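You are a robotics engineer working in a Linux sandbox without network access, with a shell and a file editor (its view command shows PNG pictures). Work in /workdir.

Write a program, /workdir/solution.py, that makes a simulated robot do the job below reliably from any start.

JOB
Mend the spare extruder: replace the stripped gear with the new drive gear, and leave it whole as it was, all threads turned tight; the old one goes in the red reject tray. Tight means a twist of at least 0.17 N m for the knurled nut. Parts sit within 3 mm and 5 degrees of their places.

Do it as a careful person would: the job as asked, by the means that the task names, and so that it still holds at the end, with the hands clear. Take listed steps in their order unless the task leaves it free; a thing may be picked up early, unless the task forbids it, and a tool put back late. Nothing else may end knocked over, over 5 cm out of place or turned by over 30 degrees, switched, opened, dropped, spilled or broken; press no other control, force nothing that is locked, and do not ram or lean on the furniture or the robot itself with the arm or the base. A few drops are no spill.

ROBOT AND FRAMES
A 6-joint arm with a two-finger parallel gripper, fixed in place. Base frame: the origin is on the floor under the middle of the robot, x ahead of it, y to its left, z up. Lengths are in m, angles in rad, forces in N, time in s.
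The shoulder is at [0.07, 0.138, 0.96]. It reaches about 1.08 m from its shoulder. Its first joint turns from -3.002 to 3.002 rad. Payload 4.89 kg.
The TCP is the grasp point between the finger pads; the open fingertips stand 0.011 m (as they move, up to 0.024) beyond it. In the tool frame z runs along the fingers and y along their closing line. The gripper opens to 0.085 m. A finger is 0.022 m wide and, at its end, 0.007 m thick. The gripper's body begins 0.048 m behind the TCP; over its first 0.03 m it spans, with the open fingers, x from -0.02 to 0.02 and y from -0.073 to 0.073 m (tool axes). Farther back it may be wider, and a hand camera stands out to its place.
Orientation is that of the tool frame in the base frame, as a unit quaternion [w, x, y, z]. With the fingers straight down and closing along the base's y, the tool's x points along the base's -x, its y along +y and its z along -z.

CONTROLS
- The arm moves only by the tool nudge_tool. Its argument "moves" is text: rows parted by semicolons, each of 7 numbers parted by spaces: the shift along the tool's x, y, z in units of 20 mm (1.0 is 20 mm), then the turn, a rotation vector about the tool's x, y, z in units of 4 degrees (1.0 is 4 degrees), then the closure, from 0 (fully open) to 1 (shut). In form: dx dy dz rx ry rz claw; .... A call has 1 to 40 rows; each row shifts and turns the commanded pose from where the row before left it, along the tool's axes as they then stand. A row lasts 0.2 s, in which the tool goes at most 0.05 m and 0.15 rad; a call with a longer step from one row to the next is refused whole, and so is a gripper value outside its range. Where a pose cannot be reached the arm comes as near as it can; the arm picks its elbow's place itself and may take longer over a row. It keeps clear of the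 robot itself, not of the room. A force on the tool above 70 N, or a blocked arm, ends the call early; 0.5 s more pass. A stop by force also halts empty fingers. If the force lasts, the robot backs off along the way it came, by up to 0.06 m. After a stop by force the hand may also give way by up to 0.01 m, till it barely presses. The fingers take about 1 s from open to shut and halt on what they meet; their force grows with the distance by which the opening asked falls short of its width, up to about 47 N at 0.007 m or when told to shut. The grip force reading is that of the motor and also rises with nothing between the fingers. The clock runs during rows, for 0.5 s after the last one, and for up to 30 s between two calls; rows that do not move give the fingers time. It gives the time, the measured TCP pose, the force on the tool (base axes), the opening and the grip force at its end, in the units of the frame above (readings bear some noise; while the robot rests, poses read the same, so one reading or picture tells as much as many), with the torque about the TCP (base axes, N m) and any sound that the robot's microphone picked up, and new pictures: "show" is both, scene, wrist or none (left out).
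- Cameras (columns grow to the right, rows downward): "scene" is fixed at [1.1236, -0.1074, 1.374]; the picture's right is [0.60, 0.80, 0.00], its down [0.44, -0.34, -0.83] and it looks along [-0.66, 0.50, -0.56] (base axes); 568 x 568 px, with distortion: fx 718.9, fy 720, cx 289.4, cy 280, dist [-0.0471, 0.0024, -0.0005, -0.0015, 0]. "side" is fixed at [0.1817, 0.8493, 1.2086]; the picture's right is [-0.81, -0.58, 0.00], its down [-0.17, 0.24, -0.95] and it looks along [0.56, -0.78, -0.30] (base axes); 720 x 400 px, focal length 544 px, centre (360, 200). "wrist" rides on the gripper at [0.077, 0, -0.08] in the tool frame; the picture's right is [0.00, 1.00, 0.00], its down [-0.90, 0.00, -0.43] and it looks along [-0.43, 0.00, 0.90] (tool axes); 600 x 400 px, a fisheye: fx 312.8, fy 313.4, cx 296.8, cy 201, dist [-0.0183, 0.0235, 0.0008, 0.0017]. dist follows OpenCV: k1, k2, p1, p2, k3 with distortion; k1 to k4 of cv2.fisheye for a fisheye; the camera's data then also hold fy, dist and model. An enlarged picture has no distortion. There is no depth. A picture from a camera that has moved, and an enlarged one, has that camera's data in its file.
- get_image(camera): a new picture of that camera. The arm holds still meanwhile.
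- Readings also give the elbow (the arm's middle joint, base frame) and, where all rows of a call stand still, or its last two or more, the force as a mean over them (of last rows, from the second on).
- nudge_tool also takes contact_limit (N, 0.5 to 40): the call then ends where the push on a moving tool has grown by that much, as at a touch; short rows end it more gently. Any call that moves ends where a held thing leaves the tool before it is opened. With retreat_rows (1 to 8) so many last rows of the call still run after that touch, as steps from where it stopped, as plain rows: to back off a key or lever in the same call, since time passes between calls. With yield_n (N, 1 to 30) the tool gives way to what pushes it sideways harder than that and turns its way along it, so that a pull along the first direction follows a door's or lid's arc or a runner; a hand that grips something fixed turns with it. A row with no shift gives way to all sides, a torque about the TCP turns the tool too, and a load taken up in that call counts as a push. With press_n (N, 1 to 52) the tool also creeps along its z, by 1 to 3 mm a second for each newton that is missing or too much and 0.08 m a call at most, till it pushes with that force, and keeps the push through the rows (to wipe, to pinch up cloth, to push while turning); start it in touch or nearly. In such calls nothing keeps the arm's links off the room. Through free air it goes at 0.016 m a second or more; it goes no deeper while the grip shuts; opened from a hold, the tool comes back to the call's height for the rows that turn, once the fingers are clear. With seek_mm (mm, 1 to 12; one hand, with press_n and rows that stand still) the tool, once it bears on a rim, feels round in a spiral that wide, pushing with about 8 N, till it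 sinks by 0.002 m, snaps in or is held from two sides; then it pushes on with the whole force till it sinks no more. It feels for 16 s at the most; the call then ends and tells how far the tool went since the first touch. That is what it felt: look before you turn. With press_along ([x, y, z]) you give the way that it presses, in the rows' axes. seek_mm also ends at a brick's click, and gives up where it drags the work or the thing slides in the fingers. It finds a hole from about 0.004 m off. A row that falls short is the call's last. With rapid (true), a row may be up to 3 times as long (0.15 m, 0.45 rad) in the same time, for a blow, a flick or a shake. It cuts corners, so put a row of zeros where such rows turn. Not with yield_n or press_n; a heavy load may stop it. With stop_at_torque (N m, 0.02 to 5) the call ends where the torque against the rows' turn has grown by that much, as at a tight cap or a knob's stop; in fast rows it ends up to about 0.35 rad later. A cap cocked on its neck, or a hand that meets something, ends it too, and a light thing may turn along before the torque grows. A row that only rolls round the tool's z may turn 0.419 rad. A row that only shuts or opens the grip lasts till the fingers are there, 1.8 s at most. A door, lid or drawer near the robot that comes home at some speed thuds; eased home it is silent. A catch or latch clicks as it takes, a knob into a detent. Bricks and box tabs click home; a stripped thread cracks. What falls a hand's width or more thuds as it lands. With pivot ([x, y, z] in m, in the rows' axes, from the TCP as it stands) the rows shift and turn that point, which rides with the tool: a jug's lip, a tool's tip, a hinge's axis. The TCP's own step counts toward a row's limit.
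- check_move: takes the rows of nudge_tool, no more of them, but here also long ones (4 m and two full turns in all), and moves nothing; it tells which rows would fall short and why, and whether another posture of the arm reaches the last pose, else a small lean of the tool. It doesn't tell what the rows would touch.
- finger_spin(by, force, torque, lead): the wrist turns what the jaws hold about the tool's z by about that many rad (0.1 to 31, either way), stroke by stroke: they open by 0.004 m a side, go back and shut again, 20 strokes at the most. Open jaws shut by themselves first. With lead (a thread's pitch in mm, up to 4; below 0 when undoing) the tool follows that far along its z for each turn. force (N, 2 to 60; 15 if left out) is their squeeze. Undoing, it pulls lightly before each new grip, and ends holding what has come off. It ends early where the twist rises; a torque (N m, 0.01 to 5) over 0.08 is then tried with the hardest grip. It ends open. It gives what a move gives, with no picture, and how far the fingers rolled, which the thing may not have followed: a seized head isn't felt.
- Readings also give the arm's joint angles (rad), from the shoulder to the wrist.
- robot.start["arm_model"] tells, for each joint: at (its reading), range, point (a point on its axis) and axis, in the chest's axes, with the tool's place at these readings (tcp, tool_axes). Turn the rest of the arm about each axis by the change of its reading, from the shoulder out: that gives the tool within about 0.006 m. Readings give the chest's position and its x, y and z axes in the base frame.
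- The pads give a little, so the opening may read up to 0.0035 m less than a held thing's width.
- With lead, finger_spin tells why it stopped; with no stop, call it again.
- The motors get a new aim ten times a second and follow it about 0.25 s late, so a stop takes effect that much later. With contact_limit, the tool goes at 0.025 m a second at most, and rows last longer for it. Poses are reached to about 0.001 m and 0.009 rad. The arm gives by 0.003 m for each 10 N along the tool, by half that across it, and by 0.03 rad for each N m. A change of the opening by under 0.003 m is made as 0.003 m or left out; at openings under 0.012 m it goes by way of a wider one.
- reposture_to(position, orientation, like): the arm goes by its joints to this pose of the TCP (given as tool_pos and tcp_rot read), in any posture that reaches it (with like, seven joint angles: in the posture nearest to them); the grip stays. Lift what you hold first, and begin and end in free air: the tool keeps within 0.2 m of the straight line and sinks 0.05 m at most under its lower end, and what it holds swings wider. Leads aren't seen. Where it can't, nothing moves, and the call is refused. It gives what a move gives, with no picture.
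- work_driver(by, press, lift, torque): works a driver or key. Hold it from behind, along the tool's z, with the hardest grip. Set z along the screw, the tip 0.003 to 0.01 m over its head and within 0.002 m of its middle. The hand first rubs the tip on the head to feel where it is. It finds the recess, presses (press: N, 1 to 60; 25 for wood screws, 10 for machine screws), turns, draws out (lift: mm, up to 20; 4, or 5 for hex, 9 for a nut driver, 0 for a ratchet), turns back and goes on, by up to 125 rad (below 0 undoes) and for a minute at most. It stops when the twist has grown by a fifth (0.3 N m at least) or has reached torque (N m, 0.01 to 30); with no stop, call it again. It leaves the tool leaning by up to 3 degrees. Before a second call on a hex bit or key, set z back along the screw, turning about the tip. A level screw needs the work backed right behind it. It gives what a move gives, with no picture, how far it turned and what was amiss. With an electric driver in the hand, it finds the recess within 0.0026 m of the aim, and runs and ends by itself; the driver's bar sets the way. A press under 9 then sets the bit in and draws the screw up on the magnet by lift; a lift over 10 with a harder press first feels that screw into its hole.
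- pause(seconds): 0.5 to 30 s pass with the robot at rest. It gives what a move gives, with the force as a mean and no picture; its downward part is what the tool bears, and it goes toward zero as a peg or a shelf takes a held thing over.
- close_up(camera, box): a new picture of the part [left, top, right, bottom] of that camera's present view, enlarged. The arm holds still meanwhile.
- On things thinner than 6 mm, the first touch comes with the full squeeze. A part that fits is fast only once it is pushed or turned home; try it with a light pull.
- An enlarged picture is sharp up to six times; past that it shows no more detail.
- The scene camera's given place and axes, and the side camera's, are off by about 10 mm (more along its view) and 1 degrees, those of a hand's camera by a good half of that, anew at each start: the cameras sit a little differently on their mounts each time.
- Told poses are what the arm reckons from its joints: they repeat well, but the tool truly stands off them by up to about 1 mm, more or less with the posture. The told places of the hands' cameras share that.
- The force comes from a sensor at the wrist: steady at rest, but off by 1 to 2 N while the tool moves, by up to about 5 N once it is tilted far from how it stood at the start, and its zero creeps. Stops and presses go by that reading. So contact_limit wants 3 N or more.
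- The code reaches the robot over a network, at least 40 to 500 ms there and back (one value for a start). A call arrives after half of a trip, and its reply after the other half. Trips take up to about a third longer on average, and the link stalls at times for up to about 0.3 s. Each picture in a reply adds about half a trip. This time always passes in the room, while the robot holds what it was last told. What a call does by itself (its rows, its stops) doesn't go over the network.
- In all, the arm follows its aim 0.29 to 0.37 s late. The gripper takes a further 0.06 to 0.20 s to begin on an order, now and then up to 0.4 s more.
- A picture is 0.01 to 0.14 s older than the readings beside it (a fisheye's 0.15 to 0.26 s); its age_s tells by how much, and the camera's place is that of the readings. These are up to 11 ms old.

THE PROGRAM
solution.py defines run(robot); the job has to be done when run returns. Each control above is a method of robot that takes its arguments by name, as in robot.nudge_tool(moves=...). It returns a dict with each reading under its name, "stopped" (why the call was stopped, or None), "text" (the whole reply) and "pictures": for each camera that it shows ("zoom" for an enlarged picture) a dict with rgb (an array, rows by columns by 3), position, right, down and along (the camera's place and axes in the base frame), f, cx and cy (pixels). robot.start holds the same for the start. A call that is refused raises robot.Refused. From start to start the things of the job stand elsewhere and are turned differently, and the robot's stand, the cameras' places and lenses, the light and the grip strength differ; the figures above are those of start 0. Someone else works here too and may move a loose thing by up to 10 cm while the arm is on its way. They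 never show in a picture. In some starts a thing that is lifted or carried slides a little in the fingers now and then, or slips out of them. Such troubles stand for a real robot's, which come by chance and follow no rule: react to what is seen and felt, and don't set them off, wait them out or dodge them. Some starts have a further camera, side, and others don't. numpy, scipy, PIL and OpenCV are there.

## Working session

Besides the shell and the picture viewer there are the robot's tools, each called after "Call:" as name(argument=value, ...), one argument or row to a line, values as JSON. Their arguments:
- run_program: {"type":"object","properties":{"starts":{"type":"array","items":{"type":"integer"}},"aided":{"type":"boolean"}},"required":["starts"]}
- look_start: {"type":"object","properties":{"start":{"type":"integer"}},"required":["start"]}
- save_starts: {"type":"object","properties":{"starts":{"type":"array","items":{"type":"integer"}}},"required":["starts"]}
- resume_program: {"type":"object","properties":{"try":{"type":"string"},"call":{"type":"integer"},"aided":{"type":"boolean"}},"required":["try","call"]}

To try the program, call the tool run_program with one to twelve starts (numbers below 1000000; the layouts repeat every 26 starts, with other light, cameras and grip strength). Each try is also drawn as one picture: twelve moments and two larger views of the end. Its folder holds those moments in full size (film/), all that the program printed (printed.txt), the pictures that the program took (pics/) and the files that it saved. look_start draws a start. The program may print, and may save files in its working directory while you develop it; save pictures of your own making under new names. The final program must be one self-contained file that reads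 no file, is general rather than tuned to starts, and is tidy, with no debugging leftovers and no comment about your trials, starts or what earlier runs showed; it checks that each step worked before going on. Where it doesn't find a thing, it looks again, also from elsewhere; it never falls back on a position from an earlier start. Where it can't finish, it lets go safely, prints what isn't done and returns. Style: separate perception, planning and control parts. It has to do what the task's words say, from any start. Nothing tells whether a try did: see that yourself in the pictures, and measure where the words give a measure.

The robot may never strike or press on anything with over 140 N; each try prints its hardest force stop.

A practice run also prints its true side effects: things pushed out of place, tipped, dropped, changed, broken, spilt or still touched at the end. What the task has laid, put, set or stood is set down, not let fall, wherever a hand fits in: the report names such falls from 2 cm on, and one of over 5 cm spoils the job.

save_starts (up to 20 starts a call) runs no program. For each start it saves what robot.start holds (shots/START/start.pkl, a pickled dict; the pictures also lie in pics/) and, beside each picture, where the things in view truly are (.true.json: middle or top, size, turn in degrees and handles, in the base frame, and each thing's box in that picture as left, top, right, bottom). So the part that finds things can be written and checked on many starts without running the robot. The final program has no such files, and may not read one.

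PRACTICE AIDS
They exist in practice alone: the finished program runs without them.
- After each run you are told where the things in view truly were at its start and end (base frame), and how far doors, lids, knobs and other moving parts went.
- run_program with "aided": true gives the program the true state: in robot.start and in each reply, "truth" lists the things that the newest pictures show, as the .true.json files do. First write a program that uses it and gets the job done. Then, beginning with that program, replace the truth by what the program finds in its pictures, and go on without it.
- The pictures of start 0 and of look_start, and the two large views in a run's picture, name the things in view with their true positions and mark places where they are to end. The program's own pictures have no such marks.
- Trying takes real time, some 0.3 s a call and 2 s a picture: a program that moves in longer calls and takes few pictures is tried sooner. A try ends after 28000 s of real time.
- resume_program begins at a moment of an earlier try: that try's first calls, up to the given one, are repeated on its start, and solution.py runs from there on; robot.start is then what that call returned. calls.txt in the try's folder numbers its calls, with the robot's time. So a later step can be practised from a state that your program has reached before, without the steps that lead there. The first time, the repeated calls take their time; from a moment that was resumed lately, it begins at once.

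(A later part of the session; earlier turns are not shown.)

```bash
cd /workdir; ls; wc -l src/*.py; cat build.py; cat x_drop.py x_dcover.py few.py
```

```text
__pycache__
asm.py
build.py
c.py
devlib.py
dims.py
disasm.py
disasm2.py
eng0.py
few.py
forces.py
hand0.py
lg.sh
lib.py
m9.pkl
mont.py
off.py
only_survey.py
p.py
pics
pk.py
runs
shots
solution.py
src
start0
t1.py
t10.py
t11.py
t12.py
t13.py
t14.py
t15.py
t2.py
t3.py
t4.py
t5.py
t6.py
t7.py
t8.py
t9.py
tr.py
v
x_blocks.py
x_dcover.py
x_drop.py
x_push.py
   305 src/a_geometry.py
   541 src/c_perception.py
   452 src/d_planning.py
   142 src/e_control.py
   683 src/f_job.py
    48 src/z_dev.py
  2171 total
import sys,re
dev='final' not in sys.argv
s=''.join(open(f'/workdir/src/{n}.py').read() for n in('a_geometry','c_perception','d_planning','e_control','f_job'))
if dev:
    s+=open('/workdir/src/z_dev.py').read()
    for a in sys.argv[1:]:
        if a.endswith('.py'): s+='\n'+open(a).read()
else: s=''.join(l for l in s.splitlines(True) if not l.rstrip().endswith('#DEV'))
out='/workdir/lib.py' if 'lib' in sys.argv else '/workdir/solution.py'
open(out,'w').write(s); compile(s,out,'exec'); print(out,len(s.splitlines()),'lines')
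TRIES = 4
_INJ = {'part': None, 'frac': 0.0}
_follow = Hand.follow
def _follow_drop(self, path, step):
    if self.load is not None and self.load is _INJ['part'] and norm(path[-1].p - self.aim.p) > 0.06:
        _INJ['part'] = None
        for w in path: self.to(w, step).wait(1)
        k = max(1, int(len(self.rows) * _INJ['frac'])); rows = self.rows[:k + 1]
        claw = 1 - (self.opening + 0.012) / FULL_OPENING
        self.rows = [(a, b, r[:6] + [claw if i >= len(rows) - 2 else r[6]]) for i, (a, b, r) in enumerate(rows)]
        self.aim = rows[-1][1]; self.claw = claw
        try: self.wait(3).run()
        except Dropped: pass
        self.jaws(0).run(); self.aim = self.measured
        raise Dropped('injected at %.2f' % _INJ['frac'])
    return _follow(self, path, step)
Hand.follow = _follow_drop
_steps = Job.steps
def _arm(self, part, frac):
    _INJ.update(part=part, frac=frac)
def steps(self):
    S = _steps(self)[:6]; rng = np.random.default_rng(int(self.robot.start['pictures']['wrist']['rgb'].sum()))
    for f in rng.permutation(np.linspace(0.1, 0.55, 5)) + rng.uniform(0, 0.08):
        S += [('arm', _arm, self, self.cover, f), ('take off the cover', self.take_off, self.cover), ('fit the cover', self.mount, self.cover)]
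    return S
Job.steps = steps
TRIES = 3
```

```bash
cd /workdir; cat src/a_geometry.py
```

```text
"""Mend the spare extruder: swap its stripped gear for the new one and close it up again.

The file has five parts: geometry (poses and the parts' shapes), perception (pictures to poses),
planning (grasps, places and paths), control (guarded motions) and the job itself.
Lengths are in metres, except in the shape definitions, which are in millimetres.
"""
import copy
import functools
import itertools
import re
from dataclasses import dataclass, field, replace

import cv2
import numpy as np
from scipy import ndimage
from scipy.spatial.transform import Rotation

MM = 1e-3
DEG = np.pi / 180
EX, EY, UP = np.eye(3)


class Trouble(Exception):
    """A step did not work."""


class Dropped(Trouble):
    """The held part left the fingers."""


class Bumped(Trouble):
    """The hand met something where none was expected."""


# ======================================================================================
# Geometry
# ======================================================================================

def rot(vector):
    return Rotation.from_rotvec(np.array(vector, float)).as_matrix()


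def rotvec(matrix):
    return Rotation.from_matrix(matrix).as_rotvec()


def norm(vectors):
    return np.linalg.norm(vectors, axis=-1)


def unit(vectors):
    return vectors / np.maximum(norm(vectors), 1e-12)[..., None]


def heading(angle):
    return np.array([np.cos(angle), np.sin(angle), 0.0])


def wrap(angle, period=2 * np.pi):
    return (angle + period / 2) % period - period / 2


def grid(*axes):
    return np.stack(np.meshgrid(*axes, indexing="ij"), -1).reshape(-1, len(axes))


@dataclass(frozen=True, eq=False)
class Pose:
    """A rigid transform; calling it maps points."""
    R: np.ndarray
    p: np.ndarray

    def __matmul__(self, other):
        return Pose(self.R @ other.R, self.R @ other.p + self.p)

    def __call__(self, points):
        return np.asarray(points) @ self.R.T + self.p

    def shifted(self, shift):
        return Pose(self.R, self.p + shift)

    @property
    def inv(self):
        return Pose(self.R.T, -self.R.T @ self.p)

    @property
    def yaw(self):
        return np.arctan2(self.R[1, 0], self.R[0, 0])

    @property
    def tilt(self):
        return np.arccos(np.clip(self.R[2, 2], -1, 1))


def level(position=(0, 0, 0), yaw=0.0):
    return Pose(rot(UP * yaw), np.array(position, float))


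def circle(radius, x=0.0, y=0.0, lobes=0, depth=0.0):
    count = 6 * lobes or int(np.clip(radius * 4, 16, 60))
    angle = np.arange(count) * 2 * np.pi / count
    radius = radius - depth * (1 - np.cos(lobes * angle)) / 2
    return np.c_[x + radius * np.cos(angle), y + radius * np.sin(angle)]


def oblong(length, width, x=0.0, y=0.0):
    return np.array([[1, 1], [-1, 1], [-1, -1], [1, -1]]) * [length / 2, width / 2] + [x, y]


def side_normals(outline):
    along = np.roll(outline, -1, 0) - outline
    return unit(np.c_[along[:, 1], -along[:, 0], np.zeros(len(along))])


class Shape:
    """A rigid thing as edge samples to match with pictures, and convex solids that hide or collide."""

    def __init__(self, spacing=2.5):
        self.spacing = spacing
        self.edges = np.zeros((0, 4, 3))        # point, tangent and the two faces' normals
        self.outline_only = np.zeros(0, bool)   # a seam of a round wall shows only as its silhouette
        self.solids = []
        self.skin = np.zeros((0, 3))            # points along the solids' edges

    def _edge(self, start, end, normal1, normal2, outline_only=False):
        count = max(1, round(norm(end - start) / self.spacing))
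        rows = [[(start + t * (end - start)) * MM, unit(end - start), normal1, normal2]
                for t in (np.arange(count) + 0.5) / count]
        self.edges = np.concatenate([self.edges, rows])
        self.outline_only = np.r_[self.outline_only, [outline_only] * count]

    def rim(self, outline, z, facing=1, wall=False):
        """The edge of a flat face that looks up (facing 1) or down (-1)."""
        for a, b, normal in zip(outline, np.roll(outline, -1, 0), side_normals(outline)):
            self._edge(np.r_[a, z], np.r_[b, z], UP * facing, normal if wall else UP * facing)
        return self

    def solid(self, outline, bottom, top):
        outline = outline[::max(1, len(outline) // 12)]
        normals = side_normals(outline)
        offsets = np.r_[(normals[:, :2] * outline).sum(1), top, -bottom]
        self.solids.append((np.vstack([normals, UP, -UP]), offsets * MM))
        ring = np.vstack([np.linspace(a, b, int(norm(b - a) / 12) + 1, endpoint=False)
                          for a, b in zip(outline, np.roll(outline, -1, 0))])
        for z in np.linspace(bottom, top, int((top - bottom) / 20) + 2):
            self.skin = np.vstack([self.skin, np.c_[ring, np.full(len(ring), z)] * MM])
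        return self

    def prism(self, outline, bottom, top, foot=True):
        self.rim(outline, top, wall=True)
        if foot:
            self.rim(outline, bottom, -1, wall=True)
        normals = side_normals(outline)
        for corner, left, right in zip(outline, normals, np.roll(normals, 1, 0)):
            self._edge(np.r_[corner, bottom], np.r_[corner, top], left, right, len(outline) > 4)
        return self.solid(outline, bottom, top)

    def carrying(self, riders):
        """A copy that also has the solids of the (shape, pose) riders."""
        whole = copy.copy(self)
        whole.solids = self.solids + [(normals @ pose.R.T, offsets + normals @ pose.R.T @ pose.p)
                                      for shape, pose in riders for normals, offsets in shape.solids]
        return whole

    def middle(self):
        return (self.skin.min(0) + self.skin.max(0)) / 2

    def radius(self):
        return norm(self.skin - self.middle).max()

    def hides(self, points, eye):
        """Which points cannot be seen from the eye (all in this shape's frame)."""
        hidden = np.zeros(len(points), bool)
        for normals, offsets in self.solids:
            gap, rate = offsets - 0.5 * MM - points @ normals.T, (eye - points) @ normals.T
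            crossing = gap / np.where(np.abs(rate) < 1e-12, 1e-12, rate)
            enter = np.where(rate <= -1e-12, crossing, 0).max(1, initial=0)
            leave = np.where(rate > -1e-12, crossing, 1).min(1, initial=1)
            hidden |= enter < leave
        return hidden

    def depth(self, points):
        """How deep each point lies inside; negative outside."""
        return np.max([(offsets - points @ normals.T).min(-1) for normals, offsets in self.solids], 0)


# The assembly's frame has its origin on the bench under the shaft, with x along the studs (mm).
GEAR_SEAT, COVER_SEAT, NUT_SEAT, NUT_HEIGHT = 60, 82, 89, 14
SHAFT_TIP, STUD_TIP, STUD_X = 87.3, 97.2, 60
TRAY_FLOOR = 4
THREAD_PITCH = 1 * MM
TOOTH_PITCH = 2 * np.pi / 26


def frame_shape():
    """The extruder without its loose parts; hot end and pinion are allowed for on either side."""
    shape = Shape(4).prism(oblong(170, 110), 0, 9.8).prism(oblong(143.8, 61.7), 51.5, 57)
    shape.solid(oblong(130, 46), 10, 51.5).solid(oblong(24, 136), 24, 48)
    shape.rim(circle(6.95), GEAR_SEAT).rim(circle(2.85), SHAFT_TIP).solid(circle(4), 57, SHAFT_TIP - 1)
    for side in (1, -1):
        shape.prism(circle(7, side * STUD_X), 57, COVER_SEAT, foot=False)
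        shape.rim(circle(2, side * STUD_X), STUD_TIP).solid(circle(3, side * STUD_X), COVER_SEAT, STUD_TIP - 1)
        shape.solid(circle(8.5, side * 36), 57, 77)
    return shape


def cover_shape():
    shape = Shape(3).prism(oblong(144.1, 28), 0.2, 6.9)
    for x, radius in ((-STUD_X, 3.3), (0, 4.5), (STUD_X, 3.3)):
        shape.rim(circle(radius, x), 7).rim(circle(radius, x), 0, -1)
    for x in (-25, 25):
        shape.prism(oblong(25.4, 15.6, x), 7, 16.5, foot=False)
    return shape


def nut_shape():
    knurl = circle(11.9, lobes=12, depth=0.78)
    shape = Shape(2).rim(knurl, NUT_HEIGHT, wall=True).rim(knurl, 4, -1, wall=True)
    shape.rim(circle(4.15), NUT_HEIGHT).rim(circle(4.15), 0, -1).rim(circle(7), 0, -1, wall=True)
    return shape.solid(circle(11.5), 4, NUT_HEIGHT).solid(circle(7), 0, 4)


def gear_shape():
    shape = Shape(2.5).prism(circle(9), 10, 20.6, foot=False).rim(circle(4.35), 20.6).rim(circle(4.35), 0, -1)
    for z, facing in ((10, 1), (0, -1)):
        shape.rim(circle(23.8), z, facing)
        for angle in np.arange(6) * 60 * DEG:
            shape.rim(circle(4.15, *16 * heading(angle)[:2]), z, facing)
    return shape.solid(circle(23.8), 0, 10).solid(circle(27.7), 0.5, 7)


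def tray_shape():
    shape = Shape(4).rim(oblong(119.4, 109.6), 24).rim(oblong(114.5, 104.2), 24)
    shape.solid(oblong(119, 109), 0, TRAY_FLOOR)
    for side in (1, -1):
        shape.solid(oblong(3, 109, side * 58.5), 0, 23.5).solid(oblong(119, 3, 0, side * 53.5), 0, 23.5)
    return shape


@dataclass(frozen=True)
class Jaw:
    """A way to pinch a part (mm, in its frame): where, along which axis, and how far up the pads."""
    point: tuple
    axis: tuple
    width: float
    depth: float
    cost: float = 0.0


@dataclass(frozen=True, eq=False)
class Kind:
    shape: Shape
    symmetry: float         # the turn about its z after which it looks the same
    rolls: tuple = (0,)     # the tilts, in degrees, at which it can come to rest
    jaws: tuple = ()
    scrap: bool = False     # may end either way up

    @property
    def round(self):
        return self.symmetry < np.pi


FRAME = Kind(frame_shape(), np.pi)
TRAY = Kind(tray_shape(), np.pi)
NUT = Kind(nut_shape(), 30 * DEG, (0, 180, 90, 35), (Jaw((0, 0, 9), (0, 1, 0), 24, 4),))
GEAR = Kind(gear_shape(), 60 * DEG, (0, 180, 18, 150, 90, 40),
            (Jaw((0, 0, 15.5), (0, 1, 0), 18, 4.5), Jaw((0, 0, 5), (0, 1, 0), 55, 4, 0.03)))
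COVER = Kind(cover_shape(), np.pi, (0, 180, 90, 122, 30, 60, 150), (
    Jaw((0, 0, 3.5), (0, 1, 0), 28, 2.6),
    *(jaw for x in (25, -25) for jaw in (
        Jaw((x, 0, 3.5), (0, 1, 0), 28, 2.6, 0.03),
        Jaw((x, 0, 12), (1, 0, 0), 25.4, 3.5, 0.09),
        Jaw((2 * x, 0, 3.5), (0, 1, 0), 28, 2.6, 0.2),
        Jaw((x, 0, 8.5), (0, 0, 1), 17, 2, 0.1),
        *(Jaw((x, 11.5 * side, 3.5), (0, 0, 1), 7, 2, 0.2) for side in (1, -1)),
        *(Jaw((x, 3.1 * side, 8.3), (0, 0.53 * side, -0.848), 25.6, 7.2, 0.2) for side in (1, -1))))))


@dataclass(eq=False)
class Part:
    name: str
    kind: Kind
    colour: str = None      # none for bare metal
    seat: Pose = None       # its place on the extruder's frame
    pin: float = 0.0        # how far above the seat the shaft or stud that takes it ends
    last: Pose = None       # where it was last known to be
    there: bool = False     # false while it is held or lost

    @property
    def pose(self):
        return self.last if self.there else None

    @pose.setter
    def pose(self, pose):
        self.last, self.there = pose or self.last, pose is not None

    @property
    def shape(self):
        return self.kind.shape

    @property
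    def middle(self):
        return self.pose(self.shape.middle)
```

```bash
cd /workdir; cat src/f_job.py
```

```text
# ======================================================================================
# The job
# ======================================================================================

USUAL_BENCH_HEIGHT = 0.8        # only to aim the first look; the real height is measured
TIGHT = 0.17                    # N m; more is sought first, as a margin for the sensor's noise
NUT_WIDTH, NUT_OPENING = 24 * MM, 31 * MM
THREAD_LENGTH = 6.5 * MM
SEARCH_RADIUS = 0.13
TRIES = 10


class Job:
    def __init__(self, robot):
        self.robot, self.hand = robot, Hand(robot)
        self.camera = Camera(robot, self.hand)

        def on_frame(seat, tip, x=0):
            return {"seat": level(np.array([x, 0, seat]) * MM), "pin": (tip - seat) * MM}

        self.frame = Part("extruder", FRAME, "teal")
        self.tray = Part("reject tray", TRAY, "red")
        self.cover = Part("gear cover", COVER, "yellow", **on_frame(COVER_SEAT, STUD_TIP))
        self.old_gear = Part("stripped gear", replace(GEAR, scrap=True), **on_frame(GEAR_SEAT, SHAFT_TIP))
        self.new_gear = Part("new drive gear", GEAR, "orange", **on_frame(GEAR_SEAT, SHAFT_TIP))
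        self.nuts = [Part(f"{which} knurled nut", NUT, **on_frame(NUT_SEAT, STUD_TIP, x))
                     for which, x in (("first", -STUD_X), ("second", STUD_X))]
        self.parts = [self.frame, self.tray, self.cover, self.old_gear, self.new_gear, *self.nuts]
        self.room, self.overview, self.calibrated, self.slid = None, [], False, np.zeros(3)

    def steps(self):
        return [
            ("find the extruder", self.measure),
            *((f"find the {part.name}", self.find, part) for part in (self.tray, self.new_gear)),
            ("bring the extruder within reach", self.bring_near),
            *((f"take off the {part.name}", self.take_off, part) for part in (*self.nuts, self.cover)),
            ("put the stripped gear in the reject tray", self.discard),
            *((f"fit the {part.name}", self.mount, part) for part in (self.new_gear, self.cover)),
            *((f"fit and tighten the {nut.name}", self.fasten, nut) for nut in self.nuts),
            ("slide the extruder back to its place", self.put_back),
        ]

    def run(self):
        steps = self.steps()
        while steps and self.insist(*steps[0]):
            steps.pop(0)
        self.withdraw()
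        print("Not done: " + "; ".join(step[0] for step in steps) if steps else "The extruder is mended.")

    def insist(self, name, step, *arguments):
        """Do a step; after a mishap, tidy up and do it again from how things then are."""
        say('==', name)  #DEV
        for attempt in range(TRIES):
            try:
                if attempt:
                    self.recover()
                step(*arguments)
                return True
            except Trouble as trouble:
                print(f"While trying to {name}: {trouble}")
                if isinstance(trouble, Dropped):
                    self.lose_load()
                if isinstance(trouble, Bumped) and self.room:
                    self.room.snags.append(self.hand.measured)
        return False

    # ---- mishaps

    def lose_load(self):
        hand = self.hand
        if hand.load:
            hand.load.last = hand.measured.pose @ hand.hold
        hand.load = None

    def recover(self):
        """Get the hand empty and into free air."""
        hand = self.hand
        if hand.load and hand.opening < 3 * MM:
            self.lose_load()
        if not hand.load:
            hand.jaws(max(hand.opening + JAW_PLAY * (hand.claw == 1), 0.03)).wait(5).run()
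        if hand.feel(backed_off(hand.aim).drawn_in(), 15, 5 * MM) and hand.load:
            self.let_go()
        if hand.load:
            self.check_hold()
            self.lay_aside(hand.load)
        if self.calibrated:
            before = self.frame.pose.p
            self.find(self.frame)
            self.slid += self.frame.pose.p - before

    def withdraw(self):
        """Leave nothing in the hand, and the hand well above the work."""
        for step in (self.recover, self.recover, self.unload, self.unload, self.rise, self.rise):
            try:
                if self.hand.load or step == self.rise and self.room:
                    step()
            except Trouble as trouble:
                print(f"While withdrawing: {trouble}")
                if isinstance(trouble, Dropped):
                    self.lose_load()

    def unload(self):
        """Set down in the tray what has found no other place."""
        hand = self.hand
        self.travel(Aim(self.tray.last.p + UP * 0.1, bearing(self.tray.last.p)).drawn_in())
        hand.feel(hand.aim.shifted(-UP * 0.1), 4, 2 * MM)
        self.let_go()

    def rise(self):
        above = self.hand.aim.p * [1, 1, 0] + UP * (self.room.bench.z + 0.28)
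        self.travel(Aim(above, bearing(above)).drawn_in(), None if self.hand.load else max(self.hand.opening, 0.03))

    # ---- what is where

    def offset(self, part):
        """A part's last known pose relative to its seat."""
        return (self.frame.pose @ part.seat).inv @ part.last

    def was_on_pin(self, part):
        if not (part.seat and part.last and self.frame.pose) or part is self.hand.load:
            return False
        offset = self.offset(part)
        return norm(offset.p[:2]) < 3 * MM and -2 * MM < offset.p[2] < part.pin and offset.tilt < 12 * DEG

    def on_pin(self, part):
        return part.there and self.was_on_pin(part)

    def seated(self, part):
        skin = part.shape.skin
        return self.on_pin(part) and (self.offset(part)(skin) - skin)[:, 2].max() < 2.4 * MM

    @property
    def riders(self):
        return [part for part in self.parts if self.on_pin(part)]

    @property
    def cover_due(self):
        """Whether the cover has yet to come off."""
        return self.on_pin(self.cover) and self.on_pin(self.old_gear)

    def note(self, part, pose):
        """Take a new pose for a part, the same way round as before; the frame takes its riders along."""
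        if part.last and not part.kind.round and pose.R[:, 0] @ part.last.R[:, 0] < 0:
            pose = pose @ level(yaw=np.pi)
        for rider in self.parts:
            if part is self.frame and self.was_on_pin(rider):
                rider.last = pose @ part.last.inv @ rider.last
        part.pose = pose

    def appearance(self, part):
        """What to match in the pictures for a part, and the things that may hide it."""
        riders = self.riders if part is self.frame else []
        shape = part.shape.carrying([(rider.shape, part.pose.inv @ rider.pose) for rider in riders])
        return replace(part.kind, shape=shape), self.room.others(part, *riders)

    # ---- looking

    def travel(self, goal, opening=None):
        hand = self.hand
        if opening:
            hand.jaws(opening).run()
        hand.aim = hand.measured
        hand.follow(plan_path(hand.aim, goal, hand.points, self.room), 0.02 if hand.load else 0.03)

    def look_at(self, point, radius, distance=0.07, yaw=None, unlike=None):
        opening = None if self.hand.load else FULL_OPENING
        points = self.hand.points if self.hand.load else hand_points(FULL_OPENING)
        yaw = self.hand.aim.yaw if yaw is None else yaw
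        self.travel(plan_view(point, distance + 0.04 * bool(self.hand.load), yaw, points, self.room, unlike), opening)
        return self.camera.close(point, radius)

    def look_around(self, centre):
        views = []
        for aim in survey_aims(centre):
            if self.room:
                self.travel(aim)
            else:
                self.hand.follow([aim], 0.04)
            views.append(self.camera.wide())
        return views

    def survey(self):
        """Find the extruder from afar and map the bench around it."""
        views = [View(picture, level()) for picture in self.robot.start["pictures"].values()]
        guesses = [patch.centre for patch in spot_extruder(views, USUAL_BENCH_HEIGHT)]
        guesses = [np.mean(guesses, 0)] if guesses else []
        guesses += [0.85 * heading(turn * DEG) + UP * (USUAL_BENCH_HEIGHT + NUT_SEAT * MM) for turn in (20, -20, 60)]
        for guess in guesses:
            bench = guess - UP * (NUT_SEAT * MM - 0.02)
            self.overview = self.look_around(bench)
            sightings = spot_extruder(self.overview, bench[2])
            if len(sightings) >= 3:
                centre = triangulate(sightings) - UP * NUT_SEAT * MM
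                self.room = Room(Bench(self.overview, centre), self.parts)
                return level(centre, np.angle(sum(np.exp(2j * patch.yaw) for patch in sightings)) / 2)
        raise Trouble("the extruder is nowhere in sight")

    def assume_closed(self, frame):
        self.frame.pose = frame
        for part in (self.old_gear, self.cover, *self.nuts):
            part.pose = frame @ part.seat
        self.room.bench.explain(self.frame)

    def measure(self):
        """Measure the extruder's pose together with how the hand's camera really sits."""
        self.camera.mount = level()
        self.assume_closed(self.survey())
        target, views = self.cover.middle, []
        for turn, aside in ((-125, 0), (-45, -0.035), (45, 0.035), (125, 0)):
            station = target + aside * np.cross(UP, outward(target))
            aim = plan_view(station, 0.07, bearing(target) + turn * DEG, self.hand.points, self.room)
            self.travel(aim, FULL_OPENING)
            views.append(self.camera.close(self.frame.middle, 0.105))
        frame, mount = calibrate(views, self.frame.pose)
        self.assume_closed(frame)
        rise = self.touch_top(min(self.nuts, key=lambda nut: norm(nut.pose.p)))
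        say('  touched', '%.2f' % (rise / MM))  #DEV
        places = np.array([frame.p] * len(views))
        frame, self.camera.mount = reconcile(views, places, frame.shifted(UP * rise), SLIDING, mount, FREE)
        self.assume_closed(frame)
        self.room.bench.z = frame.p[2]
        for view in self.overview:
            view.remount(self.camera.mount)
        self.calibrated = True

    def touch_top(self, nut):
        """How much higher a nut's top is felt to be than it was seen."""
        aim = Aim(nut.pose.p + UP * (NUT_HEIGHT * MM + finger_reach(0)), self.hand.aim.yaw)
        self.travel(aim.shifted(UP * 0.033), MM / 100)
        if not self.hand.feel(aim.shifted(-UP * 0.033), 4, 1.5 * MM):
            raise Trouble("the nut is not where it was seen")
        rise = self.hand.measured.p[2] - aim.p[2]
        self.hand.by(UP * 0.02).run()
        return rise

    def confirm(self, part, needed=SURE):
        """Check from where the hand stands that a part is still in its place, and refine its pose."""
        view = self.camera.close(part.middle, part.shape.radius + 0.008)
        kind, others = self.appearance(part)
        match = track(kind, part.pose, [view], others)
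        say('  confirm', part.name, np.round((match.pose.p - part.pose.p) / MM, 1), '%.2f' % match.score, truth=(part, match.pose, view, others))  #DEV
        if match.score < needed or not has_colour(part, match.pose, view):
            return False
        self.note(part, match.pose)
        return True

    def locate_again(self, part):
        if not self.confirm(part):
            self.find(part)

    def leads(self, part):
        """Places where a part may be, the likeliest first, each with a yaw; looks about as needed."""
        room, near = self.room, self.frame.pose.p
        if not part.last:
            for near, yaw in sightings(part, self.overview, near, room.bench)[:1]:
                yield near, yaw
        else:
            near = part.last(part.shape.middle)
            if part.pose or room.depth(part.last(part.shape.skin) - UP * 8 * MM).max() > 0:
                yield near, part.last.yaw
        near = near * [1, 1, 0] + UP * room.bench.z
        views, close = [], []
        for turn in (-60, 60):
            close.append(self.look_at(near, SEARCH_RADIUS, 0.2, bearing(near) + turn * DEG))
            views.append(self.camera.wide())
        if part.colour is None:
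            yield from scan(part.kind, close, room.floor(near, SEARCH_RADIUS, 2.5 * MM), room.others(part))
        yield from sightings(part, views, near, room.bench)
        yield from sightings(part, self.look_around(self.frame.pose.p), near, room.bench)

    def examine(self, part, point, yaw):
        """The best match for a part near a point, from two sides."""
        radius, distance = part.shape.radius + 0.02, 0.05 + 0.4 * part.shape.radius
        kind, others = self.appearance(part)
        views = [self.look_at(point, radius, distance)]
        views.append(self.look_at(point, radius, distance, unlike=self.hand.aim))
        match = locate(kind, point, yaw, views, others)
        pose = match.pose if kind.jaws else level([*match.pose.p[:2], self.room.bench.z], match.pose.yaw)
        say('  find', part.name, np.round(point, 3), np.round(pose.p, 4), 'tilt %.1f' % (pose.tilt / DEG), '%.2f' % match.score, truth=(part, pose, views[1], others))  #DEV
        taken = any(shape is part.shape and norm(other.p - pose.p) < 0.01 for shape, other in others)
        return replace(match, pose=pose, score=match.score * (has_colour(part, pose, views[0]) and not taken))

    def find(self, part):
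        """Measure a part's full pose, searching for it if need be."""
        best = Match(None, SEEN, 0)
        for point, yaw in self.leads(part):
            if Aim(point, 0).slack > -0.12:
                best = max(best, self.examine(part, point, yaw), key=lambda match: match.score)
            if best.score >= SURE:
                break
            part.there = part is self.frame
        if not best.pose:
            raise Trouble(f"the {part.name} was not found")
        self.note(part, best.pose)
        if part.seat and norm(self.offset(part).p) < 0.025:
            self.locate_again(self.frame)
            self.note(part, best.pose)
        self.room.bench.explain(part)

    def check_hold(self):
        """See how the held part really sits in the fingers."""
        hand, part = self.hand, self.hand.load
        expected = hand.measured.pose @ hand.hold
        view = self.camera.close(expected(part.shape.middle), part.shape.radius + 0.01, of_load=True)
        match = locate_in_hand(part.kind, expected, view)
        say('  hold', part.name, '%.2f' % match.score, truth=(part, match.pose, view, ()))  #DEV
        if match.score >= SEEN:
            hand.hold = view.tool.inv @ match.pose
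        return match.score >= SEEN

    # ---- picking and placing

    def hover_over(self, part, plan):
        """Go to where the plan says for a part, till the part is seen to be still in its place."""
        for needed in (SURE, SEEN, SEEN):
            if not part.pose:
                self.find(part)
            result = plan()
            if self.confirm(part, needed):
                return result
            if self.on_pin(part):
< truncated lines 325-351 >
...d.feel(aim, 8, 4 * MM):
                raise Bumped(f"the fingers met something at the {part.name}")
            hand.squeeze(grasp.width)
            self.take_load(part)
            hand.hold = hand.hold.shifted(EY * (grasp.hold.p - hand.hold.p))
            if hand.feel(hand.aim.shifted(UP * lift), 12, 4 * MM):
                self.let_go()
                raise Trouble(f"the {part.name} is stuck")
        finally:
            part.pose = None
        taken = hand.hold(part.shape.middle)
        self.check_hold()
        aside, _, down = hand.hold(part.shape.middle) - taken
        if down > 2.5 * MM and abs(aside) < MM:
            hand.feel(aim, 5)
            self.let_go()
            raise Trouble(f"the {part.name} slid towards the fingertips")

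    def drag(self, part):
        """Draw a hemmed-in part into the open under the shut fingertips."""
        hand = self.hand
        aim, shift = plan_drag(part, self.room, hand.aim.yaw)
        say('  drag', np.round(shift / MM), 'lean %.0f' % (norm(aim.lean) / DEG))  #DEV
        self.travel(backed_off(aim), MM / 100)
        part.pose = None
        if hand.feel(aim.shifted(-UP * 0.018), 4, 2 * MM):
            start = hand.by(-UP * 0.7 * MM).aim
            hand.feel(start.shifted(shift), 12, 2 * MM)
            part.last = part.last.shifted(hand.aim.p - start.p)
        hand.to(backed_off(hand.aim), 0.01).wait().run()

    def let_go(self):
        """Open the fingers on a part that has been set down, and draw them back."""
        hand, part = self.hand, self.hand.load
        pose = hand.measured.pose @ hand.hold
        hand.ease().jaws(hand.opening + JAW_PLAY).wait(1).run()
        hand.load, part.pose = None, pose
        hand.to(backed_off(hand.aim), 0.01).wait().run()

    def lay_down(self, part, goals, base=None):
        """Set the held part down on one of the places that `goals(attitude)` offers.

        Gives how much higher than planned it came to bear; infinite if it met nothing."""
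        hand = self.hand

        def plan(rise):
            _, attitude, fall = best_attitude(part.kind, hand.hold, hand.opening)
            places = [(cost, pose.shifted(UP * fall)) for cost, pose in goals(attitude)]
            return plan_placing(part, hand.hold, places, rise, hand.opening + JAW_PLAY, self.room, hand.aim.yaw), fall

        rise = 0.045 if base else 0.022
        if base:
            self.hover_over(base, lambda: self.travel(plan(rise)[0].shifted(UP * rise)))
        else:
            self.travel(plan(rise)[0].shifted(UP * rise))
        self.check_hold()
        aim, fall = plan(rise)
        if norm(aim.p[:2] - hand.aim.p[:2]) > 0.005 or aim.angle_to(hand.aim) > 0.1:
            self.travel(aim.shifted(UP * rise))
        if not hand.feel(aim.shifted(UP * 0.004), 5, 3 * MM) and not hand.feel(aim.shifted(-UP * 0.012 * (not fall)), 4):
            return 0.0 if fall else np.inf
        return hand.measured.p[2] - aim.p[2]

    def lay_aside(self, part):
        """Set the held part down on bare bench, as upright as the grip allows."""
        hand, near = self.hand, self.frame.pose(part.seat.p)
        spared = [parking_outline(self.cover, self.frame.pose.p, self.room)] if self.cover_due else []
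        for attempt in range(3):
            height = self.lay_down(part, lambda attitude: parking_goals(part, attitude, near, self.room, spared))
            say('  laid', part.name, 'height %.1f' % (height / MM))  #DEV
            if height < (4, 4, 12)[attempt] * MM:
                self.let_go()
                if not (part.pose.tilt < 5 * DEG and self.confirm(part)):
                    self.find(part)
                return
            self.room.spoilt.append((hand.measured.pose @ hand.hold)(part.shape.skin))
            hand.by(UP * 0.025).run()
            self.check_hold()
        raise Trouble(f"no level place for the {part.name}")

    def over_seat(self, part, yaw):
        """Bring the held part just over its shaft or studs; gives the tool's aim for the seat."""
        hand, rise = self.hand, part.pin + 0.01

        def plan():
            seat = self.frame.pose @ part.seat
            goals = [(0, seat)] + ([] if part.kind.round else [(1, seat @ level(yaw=np.pi))])
            return plan_placing(part, hand.hold, goals, rise, hand.opening + 7 * MM, self.room, yaw)

        self.hover_over(self.frame, lambda: self.travel(plan().shifted(UP * rise)))
        if not self.check_hold():
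            raise Trouble(f"the {part.name} is not seen clearly in the fingers")
        aim = plan()
        self.travel(aim.shifted(UP * rise))
        return aim

    # ---- the steps

    def parked(self, part):
        return part.pose and part.pose.tilt < 5 * DEG and abs(part.pose.p[2] - self.room.bench.z) < 2.5 * MM

    def take_off(self, part):
        for _ in range(5):
            if not part.pose:
                self.find(part)
            if self.parked(part):
                return
            if part in self.nuts and self.on_pin(part):
                self.unscrew(part)
            else:
                self.pick(part)
            self.lay_aside(part)
        raise Trouble(f"the {part.name} does not stay upright on the bench")

    def in_tray(self, part):
        inside = self.tray.pose.inv(part.middle)
        return np.abs(inside[:2]).max() < 0.035 and inside[2] < 0.02

    def discard(self):
        gear = self.old_gear
        if not gear.pose:
            self.find(gear)
        if not self.in_tray(gear):
            self.pick(gear)
            height = self.lay_down(
                gear, lambda attitude: [(0, resting(gear, attitude, self.tray.pose(UP * TRAY_FLOOR * MM)))], self.tray)
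            say('  in tray, height %.1f' % (height / MM))  #DEV
            if height > 8 * MM:
                raise Trouble("the gear did not come down on the tray's floor")
            self.let_go()
            self.locate_again(gear)
        if not self.in_tray(gear):
            raise Trouble("the gear is not in the tray")

    def mount(self, part):
        """Slide a part down its shaft or studs. A gear that lands tooth on tooth is turned by a little."""
        hand = self.hand
        if not part.pose:
            self.find(part)
        if self.seated(part):
            return
        self.pick(part)
        for attempt in range(5):
            if attempt == 0 or gap > part.pin - 6 * MM or not part.kind.round:
                aim = self.over_seat(part, hand.aim.yaw)
            else:
                axis = self.frame.pose.p
                hand.swing(0.4 * TOOTH_PITCH, axis).wait(1).run()
                aim = aim.turned(0.4 * TOOTH_PITCH, axis)
            hand.feel(aim.shifted(-UP * 4 * MM), 10, 2 * MM)
            gap = hand.measured.p[2] - aim.p[2]
            say('  gap %.1f' % (gap / MM))  #DEV
            if gap < 2 * MM:
                break
            meshing = part.kind.round and gap <= part.pin - 6 * MM
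            hand.feel(aim.shifted(UP * (gap + 3 * MM if meshing else part.pin + 0.01)), 20, 3 * MM)
        else:
            hand.feel(aim.shifted(UP * (part.pin + 0.01)), 20, 3 * MM)
            raise Trouble(f"the {part.name} does not go home")
        self.let_go()
        self.find(part)
        say('  offset', np.round(self.offset(part).p / MM, 1), '%.1f' % (self.offset(part).tilt / DEG))  #DEV
        if not self.seated(part):
            raise Trouble(f"the {part.name} is not on its seat")

    # ---- threads

    def grip_nut(self, axis, tips, yaw):
        """Take a new grip on the nut on this axis, with the fingertips this far above the cover.

        The open fingers are turned back higher up, over the blocks on the cover."""
        hand = self.hand
        aim = Aim(axis + UP * (tips + finger_reach(NUT_WIDTH)), yaw)
        height = max(hand.aim.p[2] - axis[2], 0.0115 + finger_reach(NUT_OPENING)) + 0.03 * norm(hand.aim.lean)
        hand.load = None
        hand.jaws(NUT_OPENING).to(Aim(axis + UP * height, hand.aim.yaw), 0.01).roll(yaw - hand.aim.yaw).to(aim, 0.01)
        hand.squeeze(NUT_WIDTH)

    def stroke(self, axis, angle, turn, **guards):
        """Turn the gripped nut and follow its thread. Gives the axis, corrected by how the hand was drawn round."""
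        hand, before = self.hand, self.hand.measured.p
        stopped = hand.by(UP * THREAD_PITCH * angle / (2 * np.pi)).roll(angle, turn).wait().run(**guards)
        if not stopped:
            axis = axis + 0.5 * ((before + hand.measured.p) / 2 - axis) * [1, 1, 0]
        return axis, stopped

    def over_nut(self, nut, low, high):
        """Hover over a nut on its stud; gives its axis at the seat, its height and the yaw for the strokes."""
        def approach():
            yaw = across_yaw(self.frame.pose, nut.seat, low, high)
            self.travel(nut_aim(self.frame.pose, nut.seat, 0.027, yaw), NUT_OPENING)
            return yaw

        yaw = self.hover_over(nut, approach)
        height = self.offset(nut).p[2]
        return nut.pose.p - UP * height, max(height, 0), yaw

    def unscrew(self, nut):
        """Turn a nut till a light pull lifts it, and take it off the stud."""
        hand = self.hand
        axis, height, yaw = self.over_nut(nut, -165 * DEG, -15 * DEG)
        nut.pose = None
        for _ in range(20):
            self.grip_nut(axis, stroke_tips(height), yaw)
            axis, _ = self.stroke(axis, np.pi, 0.41)
            height = min(height + THREAD_PITCH / 2, THREAD_LENGTH)
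            if height > THREAD_LENGTH - 1.2 * MM:
                nut.pose, before = level(axis + UP * height), hand.measured.p[2]
                self.take_load(nut)
                hand.load = None
                hand.by(UP * 2.5 * MM).wait(3).run()
                if hand.measured.p[2] - before > 1.4 * MM:
                    hand.load = nut
                    if not hand.feel(hand.aim.shifted(UP * 0.01), 8, 2 * MM):
                        return
                    hand.load = None
                hand.by(-UP * 2.5 * MM)
        raise Trouble(f"the {nut.name} does not come off")

    def start_thread(self, nut):
        """Set the nut on its stud and give it the first half turn."""
        hand = self.hand
        self.pick(nut)
        aim = self.over_seat(nut, across_yaw(self.frame.pose, nut.seat, 15 * DEG, 165 * DEG))
        axis = self.frame.pose(nut.seat.p)
        hand.feel(aim.shifted(UP * (THREAD_LENGTH - 4 * MM)), 4)
        height = hand.measured.p[2] - aim.p[2]
        say('  nut met the stud at %.1f' % (height / MM))  #DEV
        if not THREAD_LENGTH - 2.5 * MM < height < nut.pin + 1.5 * MM:
            raise Trouble(f"the {nut.name} missed its stud")
        angle = free_swing(hand.measured, axis, self.room)
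        say('  first swing %.0f' % (angle / DEG))  #DEV
        hand.by(-UP * 1.5 * MM).swing(-angle, axis).wait().run(stop_at_torque=0.1)
        return axis, THREAD_LENGTH - THREAD_PITCH / 2

    def run_down(self, nut, axis, height):
        """Turn the nut on till it bears on the cover, and tighten it."""
        yaw = across_yaw(self.frame.pose, nut.seat, 15 * DEG, 165 * DEG)
        for count in range(20):
            nut.last = level(axis + UP * height)
            self.grip_nut(axis, stroke_tips(height), yaw)
            if count < 3:
                self.hand.by(-UP * MM)
            axis, stopped = self.stroke(axis, -np.pi, 0.3, stop_at_torque=0.08)
            height = max(height - THREAD_PITCH / 2, 0)
            if stopped:  #DEV
                say('  met the cover after', count + 1)  #DEV
            if stopped and self.tighten(nut, axis):
                return
        raise Trouble(f"the {nut.name} does not take the thread")

    def tighten(self, nut, axis):
        """Twist the nut in short pushes till the wrist reads it tight; False if it is still running freely."""
        hand = self.hand
        yaw = across_yaw(self.frame.pose, nut.seat, -110 * DEG, 110 * DEG) + 32 * DEG
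        hand.jaws(NUT_OPENING).wait(1).run()
        zero = hand.twist(5)
        for rate, enough in ((2, 0.21), (2, 0.2), (4, 0.2), (8, 0.19), (8, 0.19), (2, 0.18), (2, TIGHT)):
            self.grip_nut(axis, 6 * MM, yaw)
            pushes = []
            while len(pushes) < 3 or len(pushes) < 8 and np.mean(pushes[-3:]) < 0.23:
                hand.roll(-8 * DEG, rate * DEG).run()
                pushes.append(hand.twist() - zero)
            say('  twists', np.round(pushes, 2), 'zero %.3f' % zero, hand.reading['finger_force'])  #DEV
            if np.mean(pushes[-3:]) >= enough:
                return True
            if np.mean(pushes[-3:]) < 0.06:
                return False
        raise Trouble(f"the {nut.name} does not get tight")

    def fasten(self, nut):
        if not nut.pose:
            self.find(nut)
        if self.on_pin(nut):
            axis, height, _ = self.over_nut(nut, 15 * DEG, 165 * DEG)
            nut.pose = None
        else:
            axis, height = self.start_thread(nut)
        self.run_down(nut, axis, height)
        self.hand.jaws(NUT_OPENING).by(UP * HOVER, 0.01).run()
        nut.there = True
        self.find(nut)
        say('  offset', np.round(self.offset(nut).p / MM, 1), '%.1f' % (self.offset(nut).tilt / DEG))  #DEV
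        if not self.seated(nut):
            if self.on_pin(nut):
                self.unscrew(nut)
            raise Trouble(f"the {nut.name} did not come down on the cover")

    # ---- reach

    def slide(self, shift):
        """Slide the closed extruder over the bench by its cover."""
        hand = self.hand

        def approach():
            aim = plan_handle(self.frame.pose, shift, self.room, hand.aim.yaw)
            self.travel(backed_off(aim), 0.042)
            return self.frame.pose.inv @ aim.pose

        aim = self.hover_over(self.frame, approach)
        aim = Aim.of(self.frame.pose @ aim)
        if hand.feel(aim, 8, 4 * MM):
            raise Bumped("the fingers met something at the cover")
        hand.squeeze(28 * MM)
        hand.feel(aim.shifted(shift + 3 * MM * unit(shift)), 40, 2 * MM)
        moved = (hand.measured.p - aim.p) * [1, 1, 0]
        hand.by((hand.measured.p - hand.aim.p) * [1, 1, 0]).jaws(0.042).by(UP * HOVER, 0.01).wait().run()
        self.slid += moved
        self.note(self.frame, self.frame.pose.shifted(moved))
        before = self.frame.pose.p
        self.locate_again(self.frame)
        self.slid += self.frame.pose.p - before

    def bring_near(self):
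        for _ in range(3):
            shift = plan_slide(self.frame, [nut.seat for nut in self.nuts], self.riders, self.room)
            say('  slide', shift)  #DEV
            if shift is None:
                return
            self.slide(shift)
        raise Trouble("the extruder does not slide")

    def put_back(self):
        for _ in range(3):
            if norm(self.slid) < 0.01:
                return
            self.slide(-self.slid)
        raise Trouble("the extruder does not slide back")


def run(robot):
    robot = Logged(robot)  #DEV
    Job(robot).run()
```

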